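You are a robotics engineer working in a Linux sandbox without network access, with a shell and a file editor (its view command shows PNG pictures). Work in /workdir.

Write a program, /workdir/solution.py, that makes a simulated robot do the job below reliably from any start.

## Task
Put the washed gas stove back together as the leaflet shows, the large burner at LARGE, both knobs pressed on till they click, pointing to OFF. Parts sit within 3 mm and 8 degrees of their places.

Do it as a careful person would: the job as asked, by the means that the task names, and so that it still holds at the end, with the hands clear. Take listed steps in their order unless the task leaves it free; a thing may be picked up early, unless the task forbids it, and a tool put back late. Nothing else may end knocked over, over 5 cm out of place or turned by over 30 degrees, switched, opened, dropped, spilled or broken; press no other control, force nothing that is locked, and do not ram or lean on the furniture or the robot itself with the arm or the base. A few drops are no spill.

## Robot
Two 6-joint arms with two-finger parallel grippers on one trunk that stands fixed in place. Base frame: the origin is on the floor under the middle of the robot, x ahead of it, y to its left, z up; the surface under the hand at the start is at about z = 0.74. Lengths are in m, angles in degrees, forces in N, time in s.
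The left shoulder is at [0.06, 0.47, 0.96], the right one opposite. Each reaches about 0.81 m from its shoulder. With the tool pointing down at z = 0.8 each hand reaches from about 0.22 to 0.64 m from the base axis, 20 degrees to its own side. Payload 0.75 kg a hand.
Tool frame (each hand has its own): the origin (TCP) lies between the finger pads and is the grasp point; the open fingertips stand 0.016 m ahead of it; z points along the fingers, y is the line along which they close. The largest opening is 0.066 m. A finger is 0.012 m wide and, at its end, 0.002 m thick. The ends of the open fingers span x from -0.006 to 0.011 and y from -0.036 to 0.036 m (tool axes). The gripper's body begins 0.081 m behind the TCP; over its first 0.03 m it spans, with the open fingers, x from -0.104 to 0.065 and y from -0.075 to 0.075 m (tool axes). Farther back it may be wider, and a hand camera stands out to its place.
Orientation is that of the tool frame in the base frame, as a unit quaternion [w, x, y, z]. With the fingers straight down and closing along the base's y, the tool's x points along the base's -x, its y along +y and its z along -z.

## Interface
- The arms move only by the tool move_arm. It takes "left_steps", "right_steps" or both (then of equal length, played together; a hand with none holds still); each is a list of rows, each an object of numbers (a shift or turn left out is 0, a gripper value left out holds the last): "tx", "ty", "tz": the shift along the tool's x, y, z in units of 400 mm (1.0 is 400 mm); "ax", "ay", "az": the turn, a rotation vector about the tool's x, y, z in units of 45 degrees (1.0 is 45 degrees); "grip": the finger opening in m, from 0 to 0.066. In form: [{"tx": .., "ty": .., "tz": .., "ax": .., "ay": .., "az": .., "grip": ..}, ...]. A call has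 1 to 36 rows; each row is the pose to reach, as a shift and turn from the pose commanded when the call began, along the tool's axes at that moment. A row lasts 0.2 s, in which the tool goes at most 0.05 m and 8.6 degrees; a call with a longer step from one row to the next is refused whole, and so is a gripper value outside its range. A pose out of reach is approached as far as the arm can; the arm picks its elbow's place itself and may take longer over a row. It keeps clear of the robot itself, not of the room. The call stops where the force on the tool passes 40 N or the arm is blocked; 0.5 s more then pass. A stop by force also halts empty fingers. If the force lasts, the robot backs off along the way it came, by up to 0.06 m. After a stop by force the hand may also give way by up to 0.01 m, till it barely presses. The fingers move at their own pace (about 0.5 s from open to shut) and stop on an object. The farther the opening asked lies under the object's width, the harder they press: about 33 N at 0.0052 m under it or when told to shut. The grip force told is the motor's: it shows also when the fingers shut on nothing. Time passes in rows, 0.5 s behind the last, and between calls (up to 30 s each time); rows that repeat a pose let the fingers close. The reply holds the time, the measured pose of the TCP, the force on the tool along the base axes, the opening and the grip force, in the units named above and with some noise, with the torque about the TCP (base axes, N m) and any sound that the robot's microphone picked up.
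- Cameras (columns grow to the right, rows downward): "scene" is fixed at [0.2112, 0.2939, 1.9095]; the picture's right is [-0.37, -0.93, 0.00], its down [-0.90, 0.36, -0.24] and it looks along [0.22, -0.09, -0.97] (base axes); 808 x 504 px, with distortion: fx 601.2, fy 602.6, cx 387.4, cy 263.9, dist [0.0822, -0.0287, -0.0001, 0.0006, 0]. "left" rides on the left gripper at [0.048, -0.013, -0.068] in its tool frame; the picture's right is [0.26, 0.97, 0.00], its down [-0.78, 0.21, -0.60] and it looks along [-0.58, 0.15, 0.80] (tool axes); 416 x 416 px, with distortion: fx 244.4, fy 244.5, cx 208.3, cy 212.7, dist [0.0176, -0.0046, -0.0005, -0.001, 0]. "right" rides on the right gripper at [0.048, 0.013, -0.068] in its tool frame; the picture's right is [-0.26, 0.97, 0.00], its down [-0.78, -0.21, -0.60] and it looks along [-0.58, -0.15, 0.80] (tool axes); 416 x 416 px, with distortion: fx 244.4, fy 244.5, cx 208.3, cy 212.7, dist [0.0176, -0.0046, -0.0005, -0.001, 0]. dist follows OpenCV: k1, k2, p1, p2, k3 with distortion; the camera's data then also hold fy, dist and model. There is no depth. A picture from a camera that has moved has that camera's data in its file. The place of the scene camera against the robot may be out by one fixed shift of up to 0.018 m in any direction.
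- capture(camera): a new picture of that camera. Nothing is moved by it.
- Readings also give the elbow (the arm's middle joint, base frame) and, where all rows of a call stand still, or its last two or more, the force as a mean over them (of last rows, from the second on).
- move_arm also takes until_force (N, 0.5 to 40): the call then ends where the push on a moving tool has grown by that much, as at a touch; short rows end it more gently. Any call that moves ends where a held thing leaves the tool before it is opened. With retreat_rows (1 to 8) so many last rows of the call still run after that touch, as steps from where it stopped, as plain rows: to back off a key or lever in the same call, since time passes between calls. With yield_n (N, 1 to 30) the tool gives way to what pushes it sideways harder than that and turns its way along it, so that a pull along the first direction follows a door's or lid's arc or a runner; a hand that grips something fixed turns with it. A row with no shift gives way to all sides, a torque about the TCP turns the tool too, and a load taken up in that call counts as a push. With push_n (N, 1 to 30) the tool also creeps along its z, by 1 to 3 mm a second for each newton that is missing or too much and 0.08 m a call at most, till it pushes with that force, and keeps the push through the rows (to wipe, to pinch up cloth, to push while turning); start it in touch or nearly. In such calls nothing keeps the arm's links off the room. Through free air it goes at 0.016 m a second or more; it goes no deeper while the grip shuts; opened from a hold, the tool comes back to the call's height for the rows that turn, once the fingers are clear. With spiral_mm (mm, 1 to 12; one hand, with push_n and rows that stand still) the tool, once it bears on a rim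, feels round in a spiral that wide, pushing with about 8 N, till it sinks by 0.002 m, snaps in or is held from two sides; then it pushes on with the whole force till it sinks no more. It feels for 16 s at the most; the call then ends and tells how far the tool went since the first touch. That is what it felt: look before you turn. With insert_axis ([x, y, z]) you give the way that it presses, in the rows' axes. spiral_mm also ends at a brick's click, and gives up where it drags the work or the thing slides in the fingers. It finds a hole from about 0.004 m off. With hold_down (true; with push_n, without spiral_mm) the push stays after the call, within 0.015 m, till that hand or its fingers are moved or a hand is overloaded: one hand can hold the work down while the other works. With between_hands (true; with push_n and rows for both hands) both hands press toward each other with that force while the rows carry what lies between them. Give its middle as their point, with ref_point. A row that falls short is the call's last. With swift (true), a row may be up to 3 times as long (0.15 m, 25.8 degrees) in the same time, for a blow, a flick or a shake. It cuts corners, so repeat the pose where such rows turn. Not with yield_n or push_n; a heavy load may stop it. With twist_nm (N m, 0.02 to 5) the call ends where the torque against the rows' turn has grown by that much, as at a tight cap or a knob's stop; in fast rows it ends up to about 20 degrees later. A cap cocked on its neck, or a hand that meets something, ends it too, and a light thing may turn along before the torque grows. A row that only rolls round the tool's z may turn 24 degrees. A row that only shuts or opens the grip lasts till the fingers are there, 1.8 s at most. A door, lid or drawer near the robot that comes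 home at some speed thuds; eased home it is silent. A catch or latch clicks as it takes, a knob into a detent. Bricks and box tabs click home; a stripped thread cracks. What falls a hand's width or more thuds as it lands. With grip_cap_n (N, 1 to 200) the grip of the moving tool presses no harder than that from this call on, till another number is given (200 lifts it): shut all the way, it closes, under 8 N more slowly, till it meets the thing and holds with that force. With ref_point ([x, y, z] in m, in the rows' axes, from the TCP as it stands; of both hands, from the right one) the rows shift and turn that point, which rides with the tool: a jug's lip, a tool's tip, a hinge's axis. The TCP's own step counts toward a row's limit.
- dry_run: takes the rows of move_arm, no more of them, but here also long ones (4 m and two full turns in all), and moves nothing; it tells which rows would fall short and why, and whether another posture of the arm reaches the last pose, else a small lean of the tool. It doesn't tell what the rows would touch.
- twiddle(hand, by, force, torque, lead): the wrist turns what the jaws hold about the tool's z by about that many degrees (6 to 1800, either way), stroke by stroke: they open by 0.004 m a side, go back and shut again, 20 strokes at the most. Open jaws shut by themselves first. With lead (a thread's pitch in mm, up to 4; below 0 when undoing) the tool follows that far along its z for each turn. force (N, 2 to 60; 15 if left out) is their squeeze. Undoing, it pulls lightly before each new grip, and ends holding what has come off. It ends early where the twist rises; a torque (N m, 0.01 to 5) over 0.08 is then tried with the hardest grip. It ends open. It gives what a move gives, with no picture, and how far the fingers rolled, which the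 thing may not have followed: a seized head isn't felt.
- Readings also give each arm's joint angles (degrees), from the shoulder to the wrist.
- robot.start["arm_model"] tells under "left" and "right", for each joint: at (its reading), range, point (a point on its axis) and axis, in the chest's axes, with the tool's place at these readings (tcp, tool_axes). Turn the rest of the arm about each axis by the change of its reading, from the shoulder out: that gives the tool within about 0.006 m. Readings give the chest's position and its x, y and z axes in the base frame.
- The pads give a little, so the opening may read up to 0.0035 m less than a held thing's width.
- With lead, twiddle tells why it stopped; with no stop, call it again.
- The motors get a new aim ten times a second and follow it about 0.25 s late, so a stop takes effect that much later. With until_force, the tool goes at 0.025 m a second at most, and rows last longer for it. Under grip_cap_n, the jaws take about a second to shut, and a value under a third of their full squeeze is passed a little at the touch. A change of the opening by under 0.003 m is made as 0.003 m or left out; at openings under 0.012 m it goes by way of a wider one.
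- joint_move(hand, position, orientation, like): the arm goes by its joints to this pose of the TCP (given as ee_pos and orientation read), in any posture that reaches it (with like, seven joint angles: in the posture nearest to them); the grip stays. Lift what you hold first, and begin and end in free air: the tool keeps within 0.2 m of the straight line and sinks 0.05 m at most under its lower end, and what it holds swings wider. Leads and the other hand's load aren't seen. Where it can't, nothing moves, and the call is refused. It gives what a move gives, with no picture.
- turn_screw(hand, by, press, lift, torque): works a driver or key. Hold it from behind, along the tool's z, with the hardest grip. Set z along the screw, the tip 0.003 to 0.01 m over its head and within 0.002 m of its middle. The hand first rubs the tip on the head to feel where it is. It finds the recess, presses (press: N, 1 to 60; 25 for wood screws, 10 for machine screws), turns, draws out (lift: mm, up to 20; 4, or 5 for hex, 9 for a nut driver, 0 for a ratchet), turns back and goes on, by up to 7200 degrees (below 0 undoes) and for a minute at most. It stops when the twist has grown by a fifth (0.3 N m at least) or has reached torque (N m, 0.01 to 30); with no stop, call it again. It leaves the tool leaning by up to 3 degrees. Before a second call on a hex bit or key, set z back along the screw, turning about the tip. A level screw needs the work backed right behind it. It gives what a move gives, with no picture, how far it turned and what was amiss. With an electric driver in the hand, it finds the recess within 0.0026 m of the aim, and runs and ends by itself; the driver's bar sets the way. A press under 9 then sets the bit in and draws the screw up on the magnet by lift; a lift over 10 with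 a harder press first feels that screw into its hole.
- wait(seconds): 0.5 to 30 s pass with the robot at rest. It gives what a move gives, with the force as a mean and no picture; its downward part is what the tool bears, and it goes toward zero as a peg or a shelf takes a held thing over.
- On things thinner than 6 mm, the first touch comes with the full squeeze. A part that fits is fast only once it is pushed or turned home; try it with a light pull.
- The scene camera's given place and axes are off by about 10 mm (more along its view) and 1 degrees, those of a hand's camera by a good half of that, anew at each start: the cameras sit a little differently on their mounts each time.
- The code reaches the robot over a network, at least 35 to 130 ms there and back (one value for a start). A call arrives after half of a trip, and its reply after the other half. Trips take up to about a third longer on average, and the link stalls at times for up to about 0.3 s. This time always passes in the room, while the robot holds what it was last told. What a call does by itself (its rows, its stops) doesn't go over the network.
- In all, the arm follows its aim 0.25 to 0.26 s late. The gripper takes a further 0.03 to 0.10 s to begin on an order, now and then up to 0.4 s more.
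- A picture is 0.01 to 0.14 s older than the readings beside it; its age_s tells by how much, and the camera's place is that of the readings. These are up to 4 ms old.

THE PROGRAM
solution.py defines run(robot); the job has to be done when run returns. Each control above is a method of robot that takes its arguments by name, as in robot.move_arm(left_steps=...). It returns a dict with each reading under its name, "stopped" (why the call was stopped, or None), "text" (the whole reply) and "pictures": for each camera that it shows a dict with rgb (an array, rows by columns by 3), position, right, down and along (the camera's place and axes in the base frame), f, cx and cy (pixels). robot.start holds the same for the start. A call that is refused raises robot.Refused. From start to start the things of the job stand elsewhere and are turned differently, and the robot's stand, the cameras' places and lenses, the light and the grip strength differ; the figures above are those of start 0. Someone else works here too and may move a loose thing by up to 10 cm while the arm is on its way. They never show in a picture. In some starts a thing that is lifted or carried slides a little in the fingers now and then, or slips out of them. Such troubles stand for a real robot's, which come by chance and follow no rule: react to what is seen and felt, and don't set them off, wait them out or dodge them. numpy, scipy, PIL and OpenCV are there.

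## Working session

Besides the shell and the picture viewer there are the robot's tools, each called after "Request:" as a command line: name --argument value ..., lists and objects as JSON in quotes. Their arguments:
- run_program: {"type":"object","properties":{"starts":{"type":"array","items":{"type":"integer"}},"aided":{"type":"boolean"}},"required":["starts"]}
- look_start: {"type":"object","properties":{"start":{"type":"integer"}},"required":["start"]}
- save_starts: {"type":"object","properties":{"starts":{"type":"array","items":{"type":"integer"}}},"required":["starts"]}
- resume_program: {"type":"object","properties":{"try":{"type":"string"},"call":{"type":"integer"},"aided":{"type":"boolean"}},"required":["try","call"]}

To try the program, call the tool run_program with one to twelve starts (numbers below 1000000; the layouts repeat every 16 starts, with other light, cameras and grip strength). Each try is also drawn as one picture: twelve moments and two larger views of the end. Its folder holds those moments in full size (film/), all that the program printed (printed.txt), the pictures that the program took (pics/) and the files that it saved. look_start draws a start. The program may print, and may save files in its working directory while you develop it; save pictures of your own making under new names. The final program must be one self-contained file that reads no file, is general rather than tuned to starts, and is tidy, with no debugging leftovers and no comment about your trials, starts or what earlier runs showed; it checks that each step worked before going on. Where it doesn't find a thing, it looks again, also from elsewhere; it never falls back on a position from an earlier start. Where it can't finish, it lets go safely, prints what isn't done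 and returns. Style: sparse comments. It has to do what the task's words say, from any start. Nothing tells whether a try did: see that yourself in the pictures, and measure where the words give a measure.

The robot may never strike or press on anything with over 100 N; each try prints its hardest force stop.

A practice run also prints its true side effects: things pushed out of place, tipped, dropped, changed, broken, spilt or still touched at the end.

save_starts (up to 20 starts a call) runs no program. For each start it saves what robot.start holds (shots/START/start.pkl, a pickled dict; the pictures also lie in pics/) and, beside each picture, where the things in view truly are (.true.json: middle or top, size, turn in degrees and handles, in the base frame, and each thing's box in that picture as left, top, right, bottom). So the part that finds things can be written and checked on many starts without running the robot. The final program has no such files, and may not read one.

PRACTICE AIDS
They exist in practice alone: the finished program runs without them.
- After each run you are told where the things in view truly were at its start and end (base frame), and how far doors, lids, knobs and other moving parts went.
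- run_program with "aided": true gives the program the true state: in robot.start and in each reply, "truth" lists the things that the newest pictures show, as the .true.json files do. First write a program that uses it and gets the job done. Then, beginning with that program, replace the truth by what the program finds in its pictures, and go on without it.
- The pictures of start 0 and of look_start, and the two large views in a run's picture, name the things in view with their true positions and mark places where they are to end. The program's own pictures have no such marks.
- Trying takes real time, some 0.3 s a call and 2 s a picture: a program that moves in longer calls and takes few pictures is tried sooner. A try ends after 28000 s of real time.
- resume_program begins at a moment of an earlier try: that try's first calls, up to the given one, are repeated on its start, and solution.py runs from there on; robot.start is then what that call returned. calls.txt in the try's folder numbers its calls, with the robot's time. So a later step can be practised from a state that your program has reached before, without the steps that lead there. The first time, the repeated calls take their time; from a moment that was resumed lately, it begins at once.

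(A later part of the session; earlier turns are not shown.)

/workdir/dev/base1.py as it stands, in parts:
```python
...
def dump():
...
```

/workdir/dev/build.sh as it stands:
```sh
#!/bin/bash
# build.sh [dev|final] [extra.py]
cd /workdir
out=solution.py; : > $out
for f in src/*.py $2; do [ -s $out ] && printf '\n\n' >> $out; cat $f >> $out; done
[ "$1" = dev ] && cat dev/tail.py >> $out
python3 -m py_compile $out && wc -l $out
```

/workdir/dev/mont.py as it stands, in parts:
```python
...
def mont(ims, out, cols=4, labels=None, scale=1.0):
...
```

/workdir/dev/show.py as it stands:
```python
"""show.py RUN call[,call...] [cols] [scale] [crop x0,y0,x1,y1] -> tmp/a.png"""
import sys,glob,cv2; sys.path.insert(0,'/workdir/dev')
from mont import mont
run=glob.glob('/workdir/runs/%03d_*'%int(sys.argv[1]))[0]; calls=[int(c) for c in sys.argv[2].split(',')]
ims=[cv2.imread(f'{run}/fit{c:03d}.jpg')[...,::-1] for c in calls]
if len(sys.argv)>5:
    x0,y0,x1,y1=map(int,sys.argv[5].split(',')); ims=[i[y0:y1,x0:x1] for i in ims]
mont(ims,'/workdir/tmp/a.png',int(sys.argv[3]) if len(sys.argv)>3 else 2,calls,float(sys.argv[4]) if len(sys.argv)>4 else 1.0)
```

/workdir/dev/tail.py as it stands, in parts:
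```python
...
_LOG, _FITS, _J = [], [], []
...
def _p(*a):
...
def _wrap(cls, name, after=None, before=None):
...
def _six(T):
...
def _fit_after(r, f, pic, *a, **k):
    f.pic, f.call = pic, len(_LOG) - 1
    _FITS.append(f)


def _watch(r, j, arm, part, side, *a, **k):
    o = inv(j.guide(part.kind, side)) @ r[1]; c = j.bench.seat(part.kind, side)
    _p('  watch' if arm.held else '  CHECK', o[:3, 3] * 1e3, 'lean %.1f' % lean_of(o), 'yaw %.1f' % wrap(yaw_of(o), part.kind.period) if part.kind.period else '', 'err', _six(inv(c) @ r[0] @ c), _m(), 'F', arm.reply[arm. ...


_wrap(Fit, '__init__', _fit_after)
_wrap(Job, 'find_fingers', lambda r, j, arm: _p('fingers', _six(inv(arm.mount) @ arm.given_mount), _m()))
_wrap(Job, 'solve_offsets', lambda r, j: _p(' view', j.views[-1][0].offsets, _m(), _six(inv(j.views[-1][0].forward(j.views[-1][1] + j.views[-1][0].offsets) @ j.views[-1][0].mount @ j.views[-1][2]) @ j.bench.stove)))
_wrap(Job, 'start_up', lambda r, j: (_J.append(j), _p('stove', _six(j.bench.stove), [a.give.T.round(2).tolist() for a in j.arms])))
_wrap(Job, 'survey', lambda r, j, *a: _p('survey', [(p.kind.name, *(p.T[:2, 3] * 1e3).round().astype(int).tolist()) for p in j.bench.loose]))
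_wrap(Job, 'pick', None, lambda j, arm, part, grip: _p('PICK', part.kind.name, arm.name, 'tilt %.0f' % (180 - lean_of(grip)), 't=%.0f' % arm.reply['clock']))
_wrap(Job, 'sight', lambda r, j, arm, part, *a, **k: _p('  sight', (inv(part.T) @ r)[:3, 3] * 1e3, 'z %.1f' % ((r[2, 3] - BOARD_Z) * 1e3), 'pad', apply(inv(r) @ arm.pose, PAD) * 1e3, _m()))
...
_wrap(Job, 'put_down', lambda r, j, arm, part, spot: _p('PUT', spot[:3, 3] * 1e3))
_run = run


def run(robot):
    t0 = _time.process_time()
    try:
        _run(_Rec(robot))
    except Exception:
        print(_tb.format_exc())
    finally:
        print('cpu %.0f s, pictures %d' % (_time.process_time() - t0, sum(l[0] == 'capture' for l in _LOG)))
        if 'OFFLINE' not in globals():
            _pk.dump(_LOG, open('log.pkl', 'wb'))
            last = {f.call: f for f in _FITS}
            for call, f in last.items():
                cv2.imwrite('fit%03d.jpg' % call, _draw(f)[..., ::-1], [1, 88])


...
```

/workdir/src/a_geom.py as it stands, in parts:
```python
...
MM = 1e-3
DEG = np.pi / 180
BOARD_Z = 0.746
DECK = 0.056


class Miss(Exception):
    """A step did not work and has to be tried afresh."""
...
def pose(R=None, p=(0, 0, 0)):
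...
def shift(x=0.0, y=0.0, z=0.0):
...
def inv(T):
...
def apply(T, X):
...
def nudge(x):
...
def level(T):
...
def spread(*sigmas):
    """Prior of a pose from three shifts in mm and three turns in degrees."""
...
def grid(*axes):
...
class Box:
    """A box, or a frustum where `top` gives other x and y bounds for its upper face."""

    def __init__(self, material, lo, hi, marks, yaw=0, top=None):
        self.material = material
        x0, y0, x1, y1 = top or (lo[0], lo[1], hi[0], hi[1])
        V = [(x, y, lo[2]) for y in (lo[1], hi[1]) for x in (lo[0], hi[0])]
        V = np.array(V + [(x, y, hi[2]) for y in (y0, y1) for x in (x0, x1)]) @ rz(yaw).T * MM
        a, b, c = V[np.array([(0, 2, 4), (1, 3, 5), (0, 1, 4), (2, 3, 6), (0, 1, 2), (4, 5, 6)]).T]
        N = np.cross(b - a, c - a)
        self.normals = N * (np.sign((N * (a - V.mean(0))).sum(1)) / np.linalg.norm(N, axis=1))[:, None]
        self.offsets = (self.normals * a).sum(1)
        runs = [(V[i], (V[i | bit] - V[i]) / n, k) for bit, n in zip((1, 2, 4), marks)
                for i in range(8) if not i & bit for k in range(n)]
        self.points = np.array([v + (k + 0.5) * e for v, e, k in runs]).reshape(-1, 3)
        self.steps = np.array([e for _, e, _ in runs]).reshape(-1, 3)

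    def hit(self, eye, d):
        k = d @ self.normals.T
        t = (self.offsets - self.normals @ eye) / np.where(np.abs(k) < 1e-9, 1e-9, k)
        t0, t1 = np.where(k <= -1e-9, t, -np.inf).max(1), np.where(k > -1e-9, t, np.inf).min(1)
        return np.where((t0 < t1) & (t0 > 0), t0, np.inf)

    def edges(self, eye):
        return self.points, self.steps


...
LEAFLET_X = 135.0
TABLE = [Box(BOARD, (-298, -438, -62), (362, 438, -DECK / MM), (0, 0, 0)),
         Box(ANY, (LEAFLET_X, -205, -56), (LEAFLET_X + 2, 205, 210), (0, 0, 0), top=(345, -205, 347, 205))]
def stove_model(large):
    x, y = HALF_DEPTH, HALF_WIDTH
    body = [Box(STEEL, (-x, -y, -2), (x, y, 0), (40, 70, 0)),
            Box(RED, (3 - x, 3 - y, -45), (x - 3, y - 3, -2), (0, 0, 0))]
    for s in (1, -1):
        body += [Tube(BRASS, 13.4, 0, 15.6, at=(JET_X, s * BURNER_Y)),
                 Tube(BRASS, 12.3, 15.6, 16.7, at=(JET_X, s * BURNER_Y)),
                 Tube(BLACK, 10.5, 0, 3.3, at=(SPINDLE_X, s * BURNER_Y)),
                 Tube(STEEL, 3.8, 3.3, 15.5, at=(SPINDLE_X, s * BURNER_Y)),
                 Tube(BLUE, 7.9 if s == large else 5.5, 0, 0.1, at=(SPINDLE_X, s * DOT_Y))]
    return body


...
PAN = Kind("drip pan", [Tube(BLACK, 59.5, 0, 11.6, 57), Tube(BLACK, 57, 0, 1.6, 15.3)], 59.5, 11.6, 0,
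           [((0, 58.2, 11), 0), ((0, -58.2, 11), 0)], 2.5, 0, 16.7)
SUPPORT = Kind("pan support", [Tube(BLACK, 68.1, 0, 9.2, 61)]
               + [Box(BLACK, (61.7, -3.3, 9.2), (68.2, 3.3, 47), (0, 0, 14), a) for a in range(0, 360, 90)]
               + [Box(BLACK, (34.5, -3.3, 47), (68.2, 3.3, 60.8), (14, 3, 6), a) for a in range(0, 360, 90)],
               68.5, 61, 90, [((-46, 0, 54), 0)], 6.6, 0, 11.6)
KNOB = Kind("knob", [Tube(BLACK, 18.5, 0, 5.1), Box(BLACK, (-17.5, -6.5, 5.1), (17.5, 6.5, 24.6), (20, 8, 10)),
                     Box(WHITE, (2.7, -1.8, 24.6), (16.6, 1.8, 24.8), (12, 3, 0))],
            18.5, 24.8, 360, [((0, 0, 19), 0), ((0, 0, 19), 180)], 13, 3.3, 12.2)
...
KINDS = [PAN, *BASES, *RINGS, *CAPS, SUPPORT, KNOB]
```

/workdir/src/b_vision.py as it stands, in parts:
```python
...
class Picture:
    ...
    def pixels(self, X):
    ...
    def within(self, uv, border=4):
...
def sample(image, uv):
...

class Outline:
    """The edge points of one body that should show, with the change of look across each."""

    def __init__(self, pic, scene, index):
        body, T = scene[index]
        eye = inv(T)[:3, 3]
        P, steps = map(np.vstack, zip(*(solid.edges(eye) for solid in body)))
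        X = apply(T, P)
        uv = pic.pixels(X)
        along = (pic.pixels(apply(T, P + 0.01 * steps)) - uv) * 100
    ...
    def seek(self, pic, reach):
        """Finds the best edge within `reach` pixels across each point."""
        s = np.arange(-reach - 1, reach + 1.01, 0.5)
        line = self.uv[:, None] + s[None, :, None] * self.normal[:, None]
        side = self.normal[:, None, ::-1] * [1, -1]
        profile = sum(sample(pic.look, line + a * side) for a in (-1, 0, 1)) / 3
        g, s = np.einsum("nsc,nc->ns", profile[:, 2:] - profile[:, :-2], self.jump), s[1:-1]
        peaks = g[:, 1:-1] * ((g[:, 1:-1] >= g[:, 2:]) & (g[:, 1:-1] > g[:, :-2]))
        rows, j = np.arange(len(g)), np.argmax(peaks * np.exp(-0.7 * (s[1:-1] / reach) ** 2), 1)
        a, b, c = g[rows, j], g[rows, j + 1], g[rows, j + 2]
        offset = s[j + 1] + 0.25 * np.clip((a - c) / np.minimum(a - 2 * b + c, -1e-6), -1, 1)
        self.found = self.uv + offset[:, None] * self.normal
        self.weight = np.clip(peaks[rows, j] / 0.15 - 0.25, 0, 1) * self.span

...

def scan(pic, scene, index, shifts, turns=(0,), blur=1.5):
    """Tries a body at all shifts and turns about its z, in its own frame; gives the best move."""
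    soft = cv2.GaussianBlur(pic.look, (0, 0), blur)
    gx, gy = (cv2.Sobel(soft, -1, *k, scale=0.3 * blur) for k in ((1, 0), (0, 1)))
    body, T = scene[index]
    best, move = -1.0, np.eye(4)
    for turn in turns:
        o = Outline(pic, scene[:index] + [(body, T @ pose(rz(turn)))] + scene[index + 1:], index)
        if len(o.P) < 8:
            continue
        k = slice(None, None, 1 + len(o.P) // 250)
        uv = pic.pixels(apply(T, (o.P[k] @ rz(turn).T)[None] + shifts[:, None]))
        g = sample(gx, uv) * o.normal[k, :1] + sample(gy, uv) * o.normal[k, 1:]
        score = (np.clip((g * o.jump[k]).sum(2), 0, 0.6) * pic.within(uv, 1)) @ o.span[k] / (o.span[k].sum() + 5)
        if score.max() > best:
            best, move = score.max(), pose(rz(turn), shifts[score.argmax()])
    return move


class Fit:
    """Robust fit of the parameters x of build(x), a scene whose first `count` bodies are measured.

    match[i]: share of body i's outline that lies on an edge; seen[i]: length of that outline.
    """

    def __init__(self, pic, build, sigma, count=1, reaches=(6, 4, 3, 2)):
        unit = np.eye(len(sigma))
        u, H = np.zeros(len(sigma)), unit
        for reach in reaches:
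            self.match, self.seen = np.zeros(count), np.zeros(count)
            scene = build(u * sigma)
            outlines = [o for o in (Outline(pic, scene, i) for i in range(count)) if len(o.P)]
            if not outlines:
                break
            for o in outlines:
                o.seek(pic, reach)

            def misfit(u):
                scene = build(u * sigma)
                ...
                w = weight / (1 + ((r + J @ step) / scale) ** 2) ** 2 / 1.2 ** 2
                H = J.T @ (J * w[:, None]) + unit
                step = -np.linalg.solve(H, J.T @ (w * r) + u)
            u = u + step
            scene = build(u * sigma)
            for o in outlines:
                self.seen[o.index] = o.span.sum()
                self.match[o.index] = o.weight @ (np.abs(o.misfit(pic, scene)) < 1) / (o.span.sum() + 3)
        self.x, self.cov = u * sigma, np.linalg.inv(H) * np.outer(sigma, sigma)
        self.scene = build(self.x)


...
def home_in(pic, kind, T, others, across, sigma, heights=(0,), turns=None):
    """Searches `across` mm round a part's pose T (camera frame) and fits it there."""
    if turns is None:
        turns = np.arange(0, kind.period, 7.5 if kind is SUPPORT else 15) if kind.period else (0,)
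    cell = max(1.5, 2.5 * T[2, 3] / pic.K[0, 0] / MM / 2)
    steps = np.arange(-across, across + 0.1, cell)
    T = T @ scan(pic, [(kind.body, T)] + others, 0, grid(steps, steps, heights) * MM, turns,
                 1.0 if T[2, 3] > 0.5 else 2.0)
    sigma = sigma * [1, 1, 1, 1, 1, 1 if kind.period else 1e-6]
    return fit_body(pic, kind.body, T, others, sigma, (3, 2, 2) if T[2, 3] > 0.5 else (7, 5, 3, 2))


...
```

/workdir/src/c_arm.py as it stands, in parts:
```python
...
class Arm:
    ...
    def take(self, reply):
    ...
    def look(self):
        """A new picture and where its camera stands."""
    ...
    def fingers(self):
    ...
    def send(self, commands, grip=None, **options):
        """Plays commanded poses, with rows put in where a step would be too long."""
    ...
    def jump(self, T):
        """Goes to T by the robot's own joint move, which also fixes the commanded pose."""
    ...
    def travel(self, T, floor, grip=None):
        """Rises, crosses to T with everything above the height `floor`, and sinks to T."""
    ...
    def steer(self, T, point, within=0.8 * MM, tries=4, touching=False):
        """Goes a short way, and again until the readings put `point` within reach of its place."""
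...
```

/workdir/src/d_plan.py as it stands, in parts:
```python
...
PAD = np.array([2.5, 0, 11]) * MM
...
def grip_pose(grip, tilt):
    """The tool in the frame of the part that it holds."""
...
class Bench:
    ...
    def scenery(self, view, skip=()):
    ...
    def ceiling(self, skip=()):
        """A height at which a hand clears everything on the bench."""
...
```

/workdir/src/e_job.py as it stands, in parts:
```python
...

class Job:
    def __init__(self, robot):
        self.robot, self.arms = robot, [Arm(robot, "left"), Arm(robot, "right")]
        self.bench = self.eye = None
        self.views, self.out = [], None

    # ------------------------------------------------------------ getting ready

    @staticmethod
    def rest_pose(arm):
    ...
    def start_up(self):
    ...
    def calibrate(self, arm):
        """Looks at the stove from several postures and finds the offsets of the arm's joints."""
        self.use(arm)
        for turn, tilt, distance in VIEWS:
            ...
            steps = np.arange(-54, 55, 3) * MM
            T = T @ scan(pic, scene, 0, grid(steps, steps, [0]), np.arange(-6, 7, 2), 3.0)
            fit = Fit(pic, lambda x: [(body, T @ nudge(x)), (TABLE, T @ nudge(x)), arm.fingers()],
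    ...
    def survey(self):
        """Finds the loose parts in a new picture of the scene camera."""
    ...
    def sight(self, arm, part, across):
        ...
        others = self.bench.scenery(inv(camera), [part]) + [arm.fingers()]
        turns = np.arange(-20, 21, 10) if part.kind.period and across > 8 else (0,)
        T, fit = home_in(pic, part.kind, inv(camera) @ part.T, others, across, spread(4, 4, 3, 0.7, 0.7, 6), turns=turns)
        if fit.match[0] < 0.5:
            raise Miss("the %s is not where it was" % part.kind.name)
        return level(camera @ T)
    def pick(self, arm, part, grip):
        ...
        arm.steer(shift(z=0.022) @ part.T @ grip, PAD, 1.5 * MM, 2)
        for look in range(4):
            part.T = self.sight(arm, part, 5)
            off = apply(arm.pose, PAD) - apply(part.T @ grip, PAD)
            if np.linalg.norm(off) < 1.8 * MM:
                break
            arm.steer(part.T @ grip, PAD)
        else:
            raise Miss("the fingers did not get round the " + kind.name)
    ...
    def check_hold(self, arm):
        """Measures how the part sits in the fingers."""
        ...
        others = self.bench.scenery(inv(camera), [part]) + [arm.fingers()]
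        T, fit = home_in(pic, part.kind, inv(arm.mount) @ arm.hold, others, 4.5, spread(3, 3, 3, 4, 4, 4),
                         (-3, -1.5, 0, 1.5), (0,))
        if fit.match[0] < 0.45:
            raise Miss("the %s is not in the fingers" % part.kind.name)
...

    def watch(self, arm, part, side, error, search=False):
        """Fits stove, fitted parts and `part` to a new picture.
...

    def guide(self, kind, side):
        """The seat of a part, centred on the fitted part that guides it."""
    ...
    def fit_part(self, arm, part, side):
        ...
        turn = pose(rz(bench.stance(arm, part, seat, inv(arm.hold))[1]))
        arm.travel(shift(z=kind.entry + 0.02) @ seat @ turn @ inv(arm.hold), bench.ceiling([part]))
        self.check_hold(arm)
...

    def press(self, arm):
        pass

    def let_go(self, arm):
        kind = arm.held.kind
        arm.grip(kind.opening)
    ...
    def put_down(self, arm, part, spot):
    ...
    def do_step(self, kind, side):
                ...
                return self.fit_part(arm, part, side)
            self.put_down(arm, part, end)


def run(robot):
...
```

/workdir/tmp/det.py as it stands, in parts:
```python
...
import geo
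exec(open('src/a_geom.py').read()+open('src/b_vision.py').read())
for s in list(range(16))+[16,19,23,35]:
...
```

View /workdir/tmp/a.png

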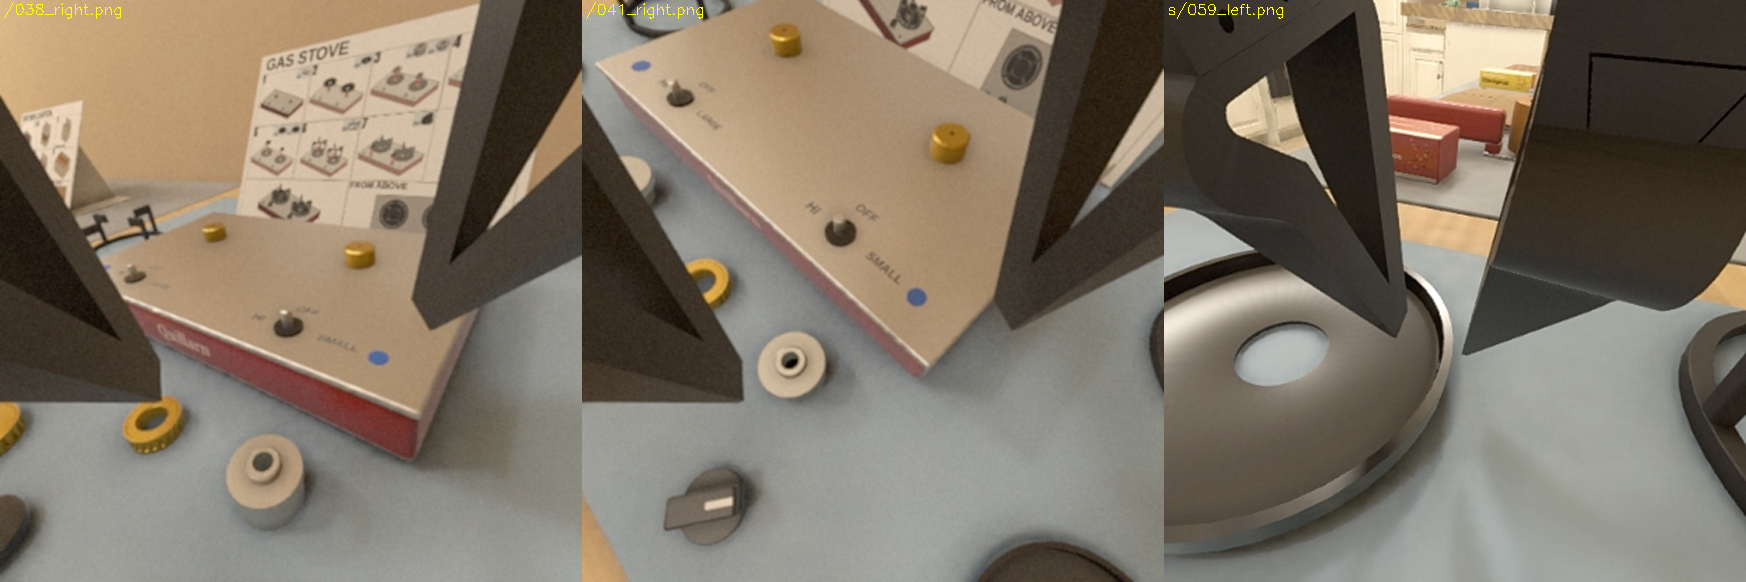

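```bash
cd /workdir && python3 - <<'EOF'
import sys,glob,cv2,numpy as np; sys.path.insert(0,'dev')
from mont import mont
F=sorted(glob.glob('runs/009_start8/pics/*.png'))
sel=[f for f in F if int(f.split('/')[-1][:3]) in (50,56,78,80,121,137)]
sel+= [F[-1],F[-12]]
mont([(255*(cv2.imread(f)[::-1,::-1,::-1]/255.)**0.8).astype(np.uint8) for f in sel],'tmp/a.png',4,[f[-14:] for f in sel],1.15)
EOF
```

```text
(no output)
```

View /workdir/tmp/a.png

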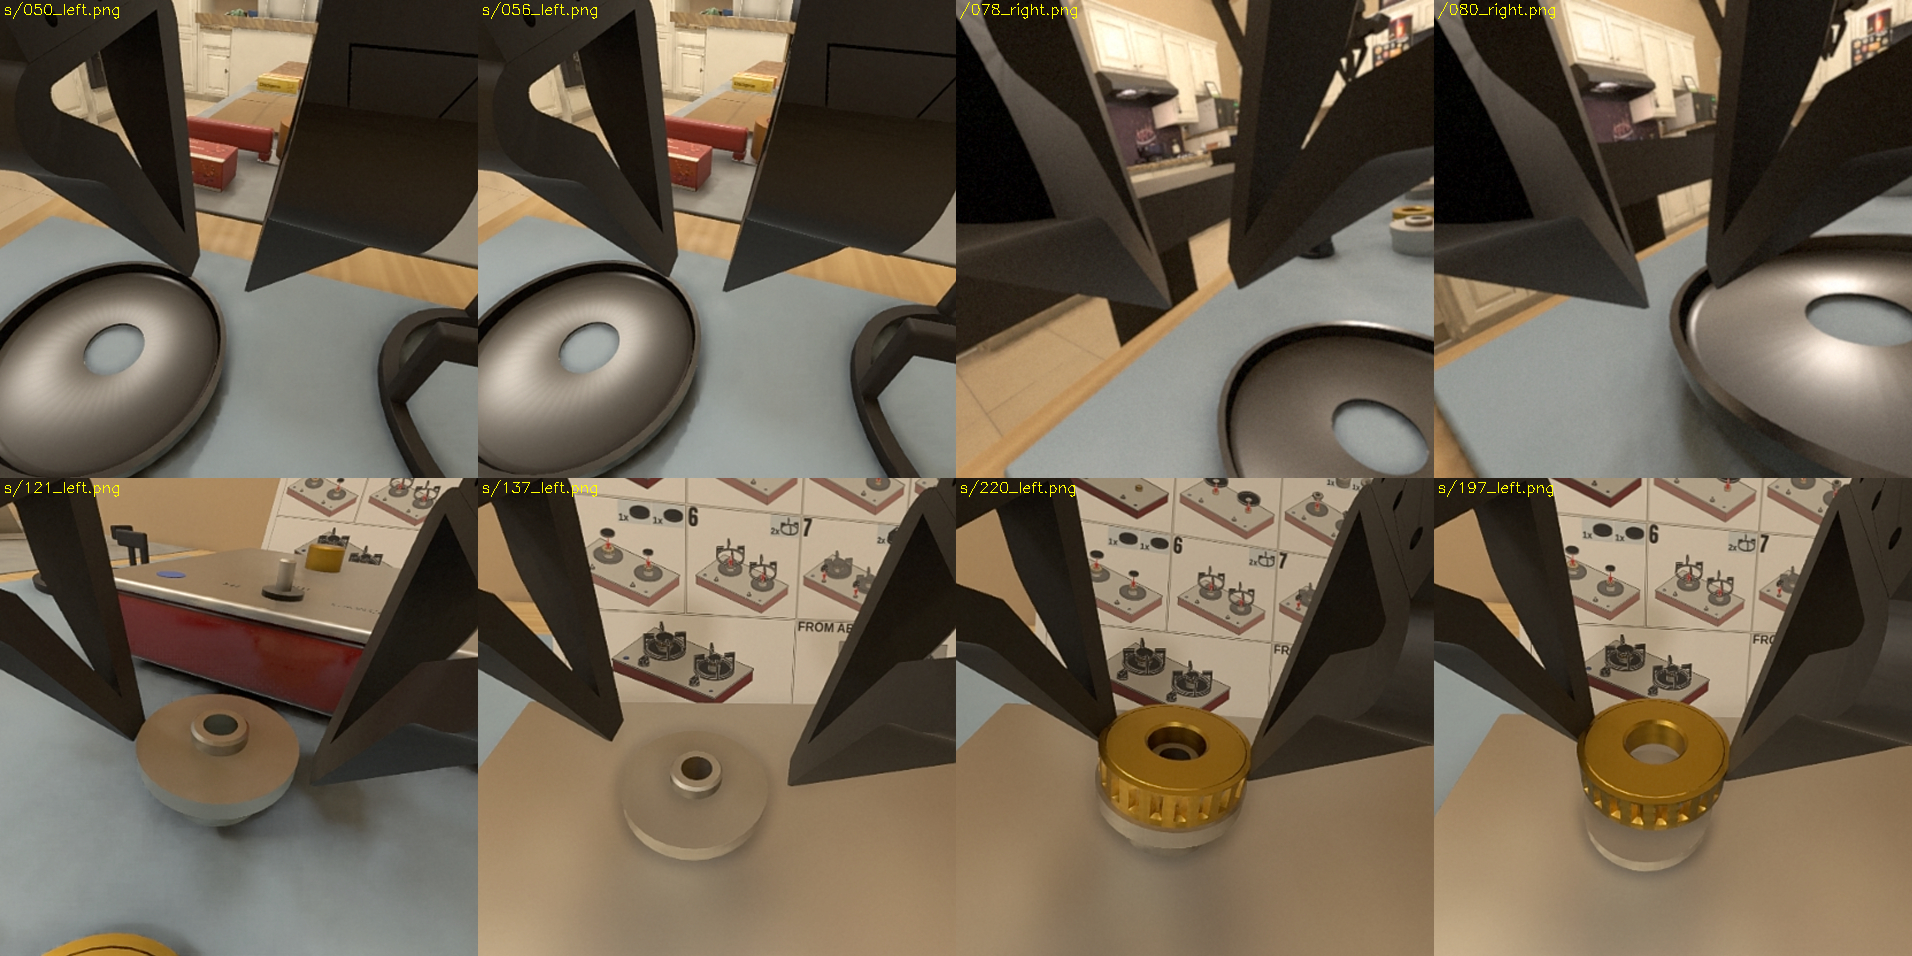

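```bash
cd /workdir && python3 - <<'EOF'
s=open('src/b_vision.py').read()
s=s.replace("""        g, s = np.einsum("nsc,nc->ns", profile[:, 2:] - profile[:, :-2], self.jump), s[1:-1]
""","""        change, s = profile[:, 2:] - profile[:, :-2], s[1:-1]
        # Gloss can turn the contrast round, so any edge counts for something.
        g = np.maximum(np.einsum("nsc,nc->ns", change, self.jump), 0.5 * np.linalg.norm(change, axis=2) - 0.01)
""")
s=s.replace("""    match[i]: share""","""    sigma: the prior's spread for each parameter, or a square root of its covariance;
    match[i]: share""")
s=s.replace("""        unit = np.eye(len(sigma))
""","""        unit, root = np.eye(len(sigma)), sigma if sigma.ndim == 2 else np.diag(sigma)
""")
s=s.replace("build(u * sigma)","build(root @ u)")
s=s.replace("u * sigma, np.linalg.inv(H) * np.outer(sigma, sigma)","root @ u, root @ np.linalg.inv(H) @ root.T")
open('src/b_vision.py','w').write(s)

s=open('src/e_job.py').read()
a=s.index("    def watch("); b=s.index("    def guide(")
s=s[:a]+'''    def watch(self, arm, part, side, track):
        """Fits stove, fitted parts and `part` to a new picture; gives the part's pose on the bench."""
        bench, (pic, camera) = self.bench, arm.look()
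        stack = [p for p in bench.fitted[side] if (p.kind is KNOB) == (part.kind is KNOB)]
        centre = bench.seat(part.kind, side)
        view = inv(camera) @ track.error
        if track.fresh:
            steps = np.arange(-6, 6.1, 1) * MM
            move = scan(pic, bench.scenery(view, [part]) + [arm.fingers()], 0, grid(steps, steps, [0]))
            view = view @ bench.stove @ move @ inv(bench.stove)
        own = inv(arm.mount) @ arm.hold if arm.held else view @ part.T

        def moved(x):
            return view @ centre @ nudge(x[:6]) @ inv(centre)

        def build(x):
            V = moved(x)
            below = [(p.kind.body, V @ shift(*x[12 + 2 * k:14 + 2 * k]) @ p.T) for k, p in enumerate(stack)]
            rest = bench.scenery(V, stack + [part])
            return [(part.kind.body, own @ nudge(x[6:12])), rest[0]] + below + rest[1:] + [arm.fingers()]

        root = np.diag(np.r_[np.zeros(6), spread(2, 2, 2, 2, 2, 3 if part.kind.period else 0),
                             np.full(2 * len(stack), 0.5 * MM)])
        root[:6, :6] = np.linalg.cholesky(track.cov)
        fit = Fit(pic, build, root, 2 + len(stack), (7, 5, 3, 2))
        if fit.match[0] < 0.3:
            raise Miss("the %s is not where it should be" % part.kind.name)
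        for k, p in enumerate(stack):
            p.T = shift(*fit.x[12 + 2 * k:14 + 2 * k]) @ p.T
        if arm.held:
            arm.hold = arm.mount @ fit.scene[0][1]
        track.error, track.fresh = camera @ moved(fit.x), False
        track.cov = fit.cov[:6, :6] + np.diag(spread(0.6, 0.6, 0.4, 0.2, 0.2, 0.2) ** 2)
        return inv(moved(fit.x)) @ fit.scene[0][1]

'''+s[b:]
s=s.replace('''class Job:
''','''class Track:
    """The move that takes the bench to where an arm sees it, and its covariance about a seat."""

    def __init__(self):
        self.error, self.cov, self.fresh = np.eye(4), np.diag(spread(3, 3, 1.5, 0.5, 0.5, 0.5) ** 2), True


class Job:
''')
a=s.index("        arm.travel(shift(z=kind.entry + 0.02)"); b=s.index("    def press(")
s=s[:a]+'''        arm.travel(shift(z=kind.entry + 0.035) @ seat @ turn @ inv(arm.hold), bench.ceiling([part]))
        self.check_hold(arm)
        track, lowered = Track(), False
        for _ in range(10):
            T = self.watch(arm, part, side, track)
            seat = self.guide(kind, side) @ turn
            off = (inv(seat) @ T)[:3, 3]
            miss, height = np.hypot(*off[:2]), off[2]
            if lowered and height < min(4 * MM, kind.entry - 2 * MM) and miss < 3.5 * MM:
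                break
            goal, foot = track.error @ seat @ inv(arm.hold), arm.hold[:3, 3]
            lowered = height < kind.entry - 2 * MM and miss < 3 * MM or height < kind.entry + 7 * MM and miss < 0.9 * MM
            if lowered:
                arm.steer(shift(z=-4 * MM) @ goal, foot, tries=1, touching=True)
            elif height > kind.entry + 0.025:
                arm.steer(shift(z=kind.entry + 0.016) @ goal, foot, tries=2)
            else:
                arm.steer(shift(z=kind.entry + 3.5 * MM) @ goal, foot, 0.5 * MM, 5)
        if kind is KNOB:
            self.press(arm)
        part.T = T
        self.let_go(arm)
        T = self.watch(arm, part, side, track)
        part.T = level(T)
        part.T[2, 3] = seat[2, 3]
        bench.loose.remove(part)
        bench.fitted[side].append(part)

'''+s[b:]
s=s.replace("if fit.match[0] < 0.5:\n            raise Miss(\"the %s is not where it was","if fit.match[0] < 0.3:\n            raise Miss(\"the %s is not where it was")
s=s.replace("if fit.match[0] < 0.45:","if fit.match[0] < 0.3:")
s=s.replace("if np.linalg.norm(off) < 1.8 * MM:","if np.hypot(*off[:2]) < 1.8 * MM and abs(off[2]) < 1.3 * MM:")
s=s.replace("arm.steer(part.T @ grip, PAD)\n","arm.steer(part.T @ grip, PAD, 0.6 * MM)\n")
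s=s.replace("for look in range(4):\n            part.T","for look in range(5):\n            part.T")
s=s.replace('''    def press(self, arm):
        pass
''','''    def press(self, arm):
        down = arm.pose[:3, :3].T @ [0, 0, -1.0]
        arm.send([arm.command] * 5, push_n=22, spiral_mm=3, insert_axis=[float(v) for v in down])
        arm.command = arm.read
''')
s=s.replace('''            self.put_down(arm, part, end)
''','''            self.put_down(arm, part, end)
        raise Miss("gave up")
''')
open('src/e_job.py','w').write(s)

s=open('dev/tail.py').read()
s=s.replace("o = inv(j.guide(part.kind, side)) @ r[1];","o = inv(j.guide(part.kind, side)) @ r;").replace("_six(inv(c) @ r[0] @ c)","_six(inv(c) @ a[0].error @ c)")
s=s.replace("""    _FITS.append(f)
""","""    _FITS.append(f)
    import sys
    f.stage = [fr.name for fr in _tb.extract_stack() if fr.name in ('sight', 'watch', 'check_hold', 'calibrate', 'find_fingers', 'survey', 'start_up')][-1:]
    f.cam = None
    if _J and _J[0].out is not None:
        f.cam = _J[0].out.pose @ _J[0].out.mount
        f.arm = (_J[0].out.name, _J[0].out.opening, _J[0].out.held is not None)


def _name(body):
    for k in KINDS:
        if body is k.body: return k.name
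    return 'table' if body is TABLE else 'stove' if len(body) > 8 else 'fingers'
""")
s=s.replace("""            _pk.dump(_LOG, open('log.pkl', 'wb'))
            last = {f.call: f for f in _FITS}
""","""            last = {f.call: f for f in _FITS}
            fits = [dict(call=f.call, stage=f.stage, cam=f.cam, arm=getattr(f, 'arm', None), match=f.match, seen=f.seen, scene=[(_name(b), T) for b, T in f.scene]) for f in last.values()]
            _pk.dump((_LOG, fits), open('log.pkl', 'wb'))
""")
s=s.replace("_wrap(Job, 'start_up', lambda r, j: (_J.append(j), _p(","_wrap(Job, '__init__', lambda r, j, *a: _J.append(j))\n_wrap(Job, 'start_up', lambda r, j: (0, _p(")
s=s.replace("_run = run\n","_run = run\n_print = print\n_OUT = []\n\n\ndef print(*a):\n    _OUT.append(' '.join(map(str, a)))\n")
s=s.replace("""        if 'OFFLINE' not in globals():
""","""        _print('\\n'.join([l[:200] for l in _OUT if not l[:3].strip().isdigit() or 'MISS' in l][-12:]))
        if 'OFFLINE' not in globals():
            open('trace.txt', 'w').write('\\n'.join(_OUT) + '\\n')
""")
open('dev/tail.py','w').write(s)
EOF
dev/build.sh dev
```

```text
1268 solution.py
```

Request:
run_program --starts '[8]' --aided true

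```text
start 8: the program ran to its end; ended at 118 s after 52 calls; force stops 0; side effects: stove pan large is still touched; picture: runs/010_start8/film.png
truly, at the start (base frame, m): table-top gas stove middle [0.565, 0.134, 0.782], turned -90.0 degrees; drip pan middle [0.389, 0.474, 0.752], turned -126.0 degrees; large burner base middle [0.39, 0.227, 0.761], turned 99.0 degrees; large flame ring middle [0.309, 0.211, 0.752], turned -91.0 degrees; large burner cap middle [0.326, 0.339, 0.754], turned -90.0 degrees; pan support middle [0.597, 0.493, 0.776], turned 139.0 degrees; drip pan middle [0.388, -0.213, 0.752], turned 126.0 degrees; small burner base middle [0.394, -0.001, 0.761], turned -30.0 degrees; small flame ring middle [0.386, 0.1, 0.752], turned 93.0 degrees; small burner cap middle [0.287, 0.118, 0.754], turned 134.0 degrees; pan support middle [0.619, -0.233, 0.776], turned 117.0 degrees; stove knob middle [0.297, 0.272, 0.758], turned -88.0 degrees; stove knob middle [0.312, -0.027, 0.758], turned -126.0 degrees
truly, at the end (base frame, m): table-top gas stove middle [0.565, 0.134, 0.782], turned -90.0 degrees; drip pan middle [0.388, 0.475, 0.77], turned -126.0 degrees; large burner base middle [0.39, 0.227, 0.761], turned 99.0 degrees; large flame ring middle [0.309, 0.211, 0.752], turned -91.0 degrees; large burner cap middle [0.326, 0.339, 0.754], turned -90.0 degrees; pan support middle [0.597, 0.493, 0.776], turned 139.0 degrees; drip pan middle [0.388, -0.213, 0.752], turned 126.0 degrees; small burner base middle [0.394, -0.001, 0.761], turned -30.0 degrees; small flame ring middle [0.386, 0.1, 0.752], turned 93.0 degrees; small burner cap middle [0.287, 0.118, 0.754], turned 134.0 degrees; pan support middle [0.619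, -0.233, 0.776], turned 117.0 degrees; stove knob middle [0.297, 0.272, 0.758], turned -88.0 degrees; stove knob middle [0.312, -0.027, 0.758], turned -126.0 degrees; tomato carton middle [0.34, 0.711, 0.759], turned -4.0 degrees; red tape gun middle [0.444, 0.823, 0.769], turned 0.0 degrees; blue work board middle [0.59, 0.134, 0.743], turned -90.0 degrees
truly, parts that move: brown carton right bottom flap turns from 90 (shut) to 0 (open) degrees: -0 at the start, -0 to -0 on the way, -0 at the end
 52   MISS check_hold the drip pan is not in the fingers m 0.15/90
the drip pan is not in the fingers
the drip pan is not in the fingers
cpu 18 s, pictures 21
```

```bash
cd /workdir && sed -n '/PICK/,$p' runs/010_start8/trace.txt | cut -c1-200; python3 dev/show.py 10 $(ls runs/010_start8/fit*.jpg | tail -4 | sed 's/.*fit0*//; s/.jpg//' | paste -sd,) 4 0.58
```

```text
 35 PICK drip pan left tilt 18 t=45
 37   sight [-3.9  2.8 -0.8] z -1.3 pad [61.3  0.4 81.8] m 0.50/131
 39   sight [-0.   2.  -0.4] z -1.7 pad [59.2 -1.1 33.7] m 0.66/101
 44   sight [ 0.5 -0.5  0.6] z -1.0 pad [58.8  2.6 11.8] m 0.57/35
 49   sight [-0.3  0.6 -0.5] z -1.5 pad [58.3  1.2 12.1] m 0.82/67
 52   MISS check_hold the drip pan is not in the fingers m 0.15/90
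the drip pan is not in the fingers
the drip pan is not in the fingers
cpu 18 s, pictures 21
```

View /workdir/tmp/a.png

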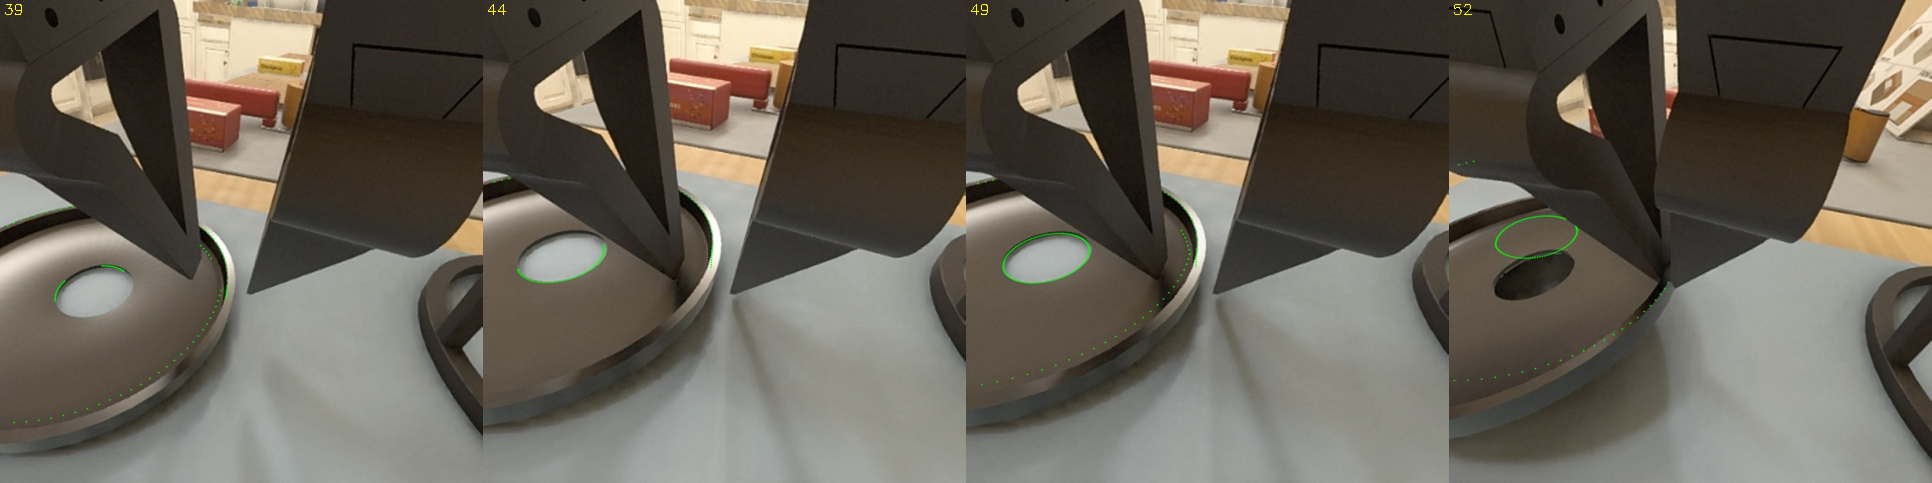

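```bash
cd /workdir && python3 - <<'EOF'
s=open('src/a_geom.py').read()
s=s.replace('''    """A box, or a frustum where `top` gives other x and y bounds for its upper face."""

    def __init__(self, material, lo, hi, marks, yaw=0, top=None):
        self.material = material
''','''    """A box, or a frustum where `top` gives other x and y bounds for its upper face.

    A backdrop is seen a little farther away than it is, so that it never hides what stands on it.
    """

    def __init__(self, material, lo, hi, marks, yaw=0, top=None, backdrop=False):
        self.material, self.recess = material, 0.025 * backdrop
''')
s=s.replace("""np.where(k > -1e-9, t, np.inf).min(1)
        return np.where((t0 < t1) & (t0 > 0), t0, np.inf)""","""np.where(k > -1e-9, t, np.inf).min(1)
        return np.where((t0 < t1) & (t0 > 0), t0 + self.recess, np.inf)""")
s=s.replace("(362, 438, -DECK / MM), (0, 0, 0))","(362, 438, -DECK / MM), (0, 0, 0), backdrop=True)")
s=s.replace("(x, y, 0), (40, 70, 0))","(x, y, 0), (40, 70, 0), backdrop=True)").replace("(x - 3, y - 3, -2), (0, 0, 0))]","(x - 3, y - 3, -2), (0, 0, 0), backdrop=True)]")
open('src/a_geom.py','w').write(s)

s=open('src/b_vision.py').read()
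a=s.index("def scan("); b=s.index("class Fit:")
s=s[:a]+'''def turns_about(axis, angles, centre=(0, 0, 0)):
    return [shift(*centre) @ nudge(np.r_[0, 0, 0, np.multiply(axis, a * DEG)]) @ inv(shift(*centre)) for a in angles]


def scan(pic, scene, index, shifts, turns=(np.eye(4),), blur=1.5):
    """Tries a body at all shifts and turns, given in its own frame; gives the best move."""
    soft = cv2.GaussianBlur(pic.look, (0, 0), blur)
    gx, gy = (cv2.Sobel(soft, -1, *k, scale=0.3 * blur) for k in ((1, 0), (0, 1)))
    body, T = scene[index]
    best, move = -1.0, np.eye(4)
    for turn in turns:
        o = Outline(pic, scene[:index] + [(body, T @ turn)] + scene[index + 1:], index)
        if len(o.P) < 8:
            continue
        k = slice(None, None, 1 + len(o.P) // 250)
        uv = pic.pixels(apply(T, apply(turn, o.P[k])[None] + shifts[:, None]))
        change = sample(gx, uv) * o.normal[k, :1] + sample(gy, uv) * o.normal[k, 1:]
        g = np.clip(strength(change, o.jump[k]), 0, 0.5) * pic.within(uv, 1)
        score = g @ o.span[k] / (o.span[k].sum() + 5)
        if score.max() > best:
            best, move = score.max(), shift(*shifts[score.argmax()]) @ turn
    return move


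'''+s[b:]
s=s.replace('''        change, s = profile[:, 2:] - profile[:, :-2], s[1:-1]
        # Gloss can turn the contrast round, so any edge counts for something.
        g = np.maximum(np.einsum("nsc,nc->ns", change, self.jump), 0.5 * np.linalg.norm(change, axis=2) - 0.01)
''','''        g, s = strength(profile[:, 2:] - profile[:, :-2], self.jump[:, None]), s[1:-1]
''')
s=s.replace('''class Outline:
''','''def strength(change, jump):
    """How well a change of look answers an expected one. Gloss can reverse it, so any edge counts a little."""
    return np.maximum((change * jump).sum(-1), 0.5 * np.linalg.norm(change, axis=-1) - 0.01)


class Outline:
''')
s=s.replace("""        turns = np.arange(0, kind.period, 7.5 if kind is SUPPORT else 15) if kind.period else (0,)
""","""        turns = turns_about(UP, np.arange(0, kind.period or 1, 7.5 if kind is SUPPORT else 15))
""")
open('src/b_vision.py','w').write(s)
s=open('src/a_geom.py').read()
s=s.replace("DECK = 0.056\n","DECK = 0.056\nUP = np.array([0, 0, 1.0])\n")
s=s.replace("[((0, 58.2, 11), 0), ((0, -58.2, 11), 0)]","[((0, 58.2, 9), 0), ((0, -58.2, 9), 0)]")
open('src/a_geom.py','w').write(s)
s=open('src/e_job.py').read()
s=s.replace("np.arange(-6, 7, 2), 3.0)","turns_about(UP, np.arange(-6, 7, 2)), 3.0)")
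s=s.replace("turns = np.arange(-20, 21, 10) if part.kind.period and across > 8 else (0,)","turns = turns_about(UP, np.arange(-20, 21, 10) if part.kind.period and across > 8 else (0,))")
s=s.replace("""        T, fit = home_in(pic, part.kind, inv(arm.mount) @ arm.hold, others, 4.5, spread(3, 3, 3, 4, 4, 4),
                         (-3, -1.5, 0, 1.5), (0,))
""","""        tool = inv(arm.hold)
        hinge = np.cross(UP, tool[:3, 1]) if part.kind is PAN else tool[:3, 1]
        turns = turns_about(hinge, np.arange(-28, 29, 4), apply(tool, PAD))
        T, fit = home_in(pic, part.kind, inv(arm.mount) @ arm.hold, others, 3, spread(3, 3, 3, 4, 4, 4),
                         (-3, -1.5, 0, 1.5), turns)
""")
open('src/e_job.py','w').write(s)
EOF
cat > tmp/exp2.py <<'EOF'
def run(robot):
    job = Job(robot); job.start_up(); job.survey(); arm = job.arms[0]; b = job.bench
    def zz(tag, part):
        t = min([t for t in arm.reply.get('truth', []) if part.kind.name in t['name']] or [dict(centre=[0, 0, 0])], key=lambda t: np.linalg.norm(np.array(t['centre'][:2]) - part.T[:2, 3]))
        _p('   ', tag, t['centre'], 'pad z %.1f' % (apply(arm.pose, PAD)[2] * 1e3), 'w', arm.opening, arm.reply['left_grasp_force'])
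    for kind, G in ((PAN, [((0, 58.2, 8.5), 0, 18), ((0, 58.2, 9.0), 0, 35), ((0, -58.2, 9.0), 0, 45)]), (SUPPORT, [((-46, 0, 53), 0, 20), ((-41, 0, 53), 0, 35)])):
        part = max((p for p in b.loose if p.kind is kind), key=lambda p: p.T[1, 3])
        for p, az, tilt in G:
            try:
                job.pick(arm, part, grip_pose((np.array(p) * MM, az), tilt))
            except Miss as e:
                print(e)
            if not arm.held: continue
            def chk():
                try: job.check_hold(arm)
                except Miss: pass
            T0 = arm.pose
            arm.steer(shift(z=0.045) @ T0, PAD, 3 * MM, 1); chk()
            arm.take(robot.wait(seconds=6)); chk(); zz('up', part)
            arm.steer(shift(0, -0.03, 0.045) @ T0, PAD, 3 * MM, 1); arm.steer(shift(0, 0, 0.045) @ T0, PAD, 3 * MM, 1); chk()
            arm.steer(shift(z=-0.029) @ T0, PAD, 3 * MM, 1, True)
            job.let_go(arm)
EOF
dev/build.sh dev tmp/exp2.py
```

```text
1307 solution.py
```

Request:
run_program --starts '[8]' --aided true

```text
start 8: the program ran to its end; ended at 332 s after 165 calls; force stops 0; side effects: none; picture: runs/011_start8/film.png
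truly, at the start (base frame, m): table-top gas stove middle [0.565, 0.134, 0.782], turned -90.0 degrees; drip pan middle [0.389, 0.474, 0.752], turned -126.0 degrees; large burner base middle [0.39, 0.227, 0.761], turned 99.0 degrees; large flame ring middle [0.309, 0.211, 0.752], turned -91.0 degrees; large burner cap middle [0.326, 0.339, 0.754], turned -90.0 degrees; pan support middle [0.597, 0.493, 0.776], turned 139.0 degrees; drip pan middle [0.388, -0.213, 0.752], turned 126.0 degrees; small burner base middle [0.394, -0.001, 0.761], turned -30.0 degrees; small flame ring middle [0.386, 0.1, 0.752], turned 93.0 degrees; small burner cap middle [0.287, 0.118, 0.754], turned 134.0 degrees; pan support middle [0.619, -0.233, 0.776], turned 117.0 degrees; stove knob middle [0.297, 0.272, 0.758], turned -88.0 degrees; stove knob middle [0.312, -0.027, 0.758], turned -126.0 degrees
truly, at the end (base frame, m): table-top gas stove middle [0.565, 0.134, 0.782], turned -90.0 degrees; drip pan middle [0.384, 0.474, 0.752], turned -128.0 degrees; large burner base middle [0.39, 0.227, 0.761], turned 99.0 degrees; large flame ring middle [0.309, 0.211, 0.752], turned -91.0 degrees; large burner cap middle [0.326, 0.339, 0.754], turned -90.0 degrees; pan support middle [0.591, 0.494, 0.776], turned 141.0 degrees; drip pan middle [0.388, -0.213, 0.752], turned 126.0 degrees; small burner base middle [0.394, -0.001, 0.761], turned -30.0 degrees; small flame ring middle [0.386, 0.1, 0.752], turned 93.0 degrees; small burner cap middle [0.287, 0.118, 0.754], turned 134.0 degrees; pan support middle [0.619, -0.233, 0.776], turned 117.0 degrees; stove knob middle [0.297, 0.272, 0.758], turned -88.0 degrees; stove knob middle [0.312, -0.027, 0.758], turned -126.0 degrees;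 tomato carton middle [0.34, 0.711, 0.759], turned -4.0 degrees; red tape gun middle [0.444, 0.823, 0.769], turned 0.0 degrees; blue work board middle [0.59, 0.134, 0.743], turned -90.0 degrees
truly, parts that move: brown carton right bottom flap turns from 90 (shut) to 0 (open) degrees: -0 at the start, -0 to -0 on the way, -0 at the end
the fingers did not get round the drip pan
cpu 34 s, pictures 52
```

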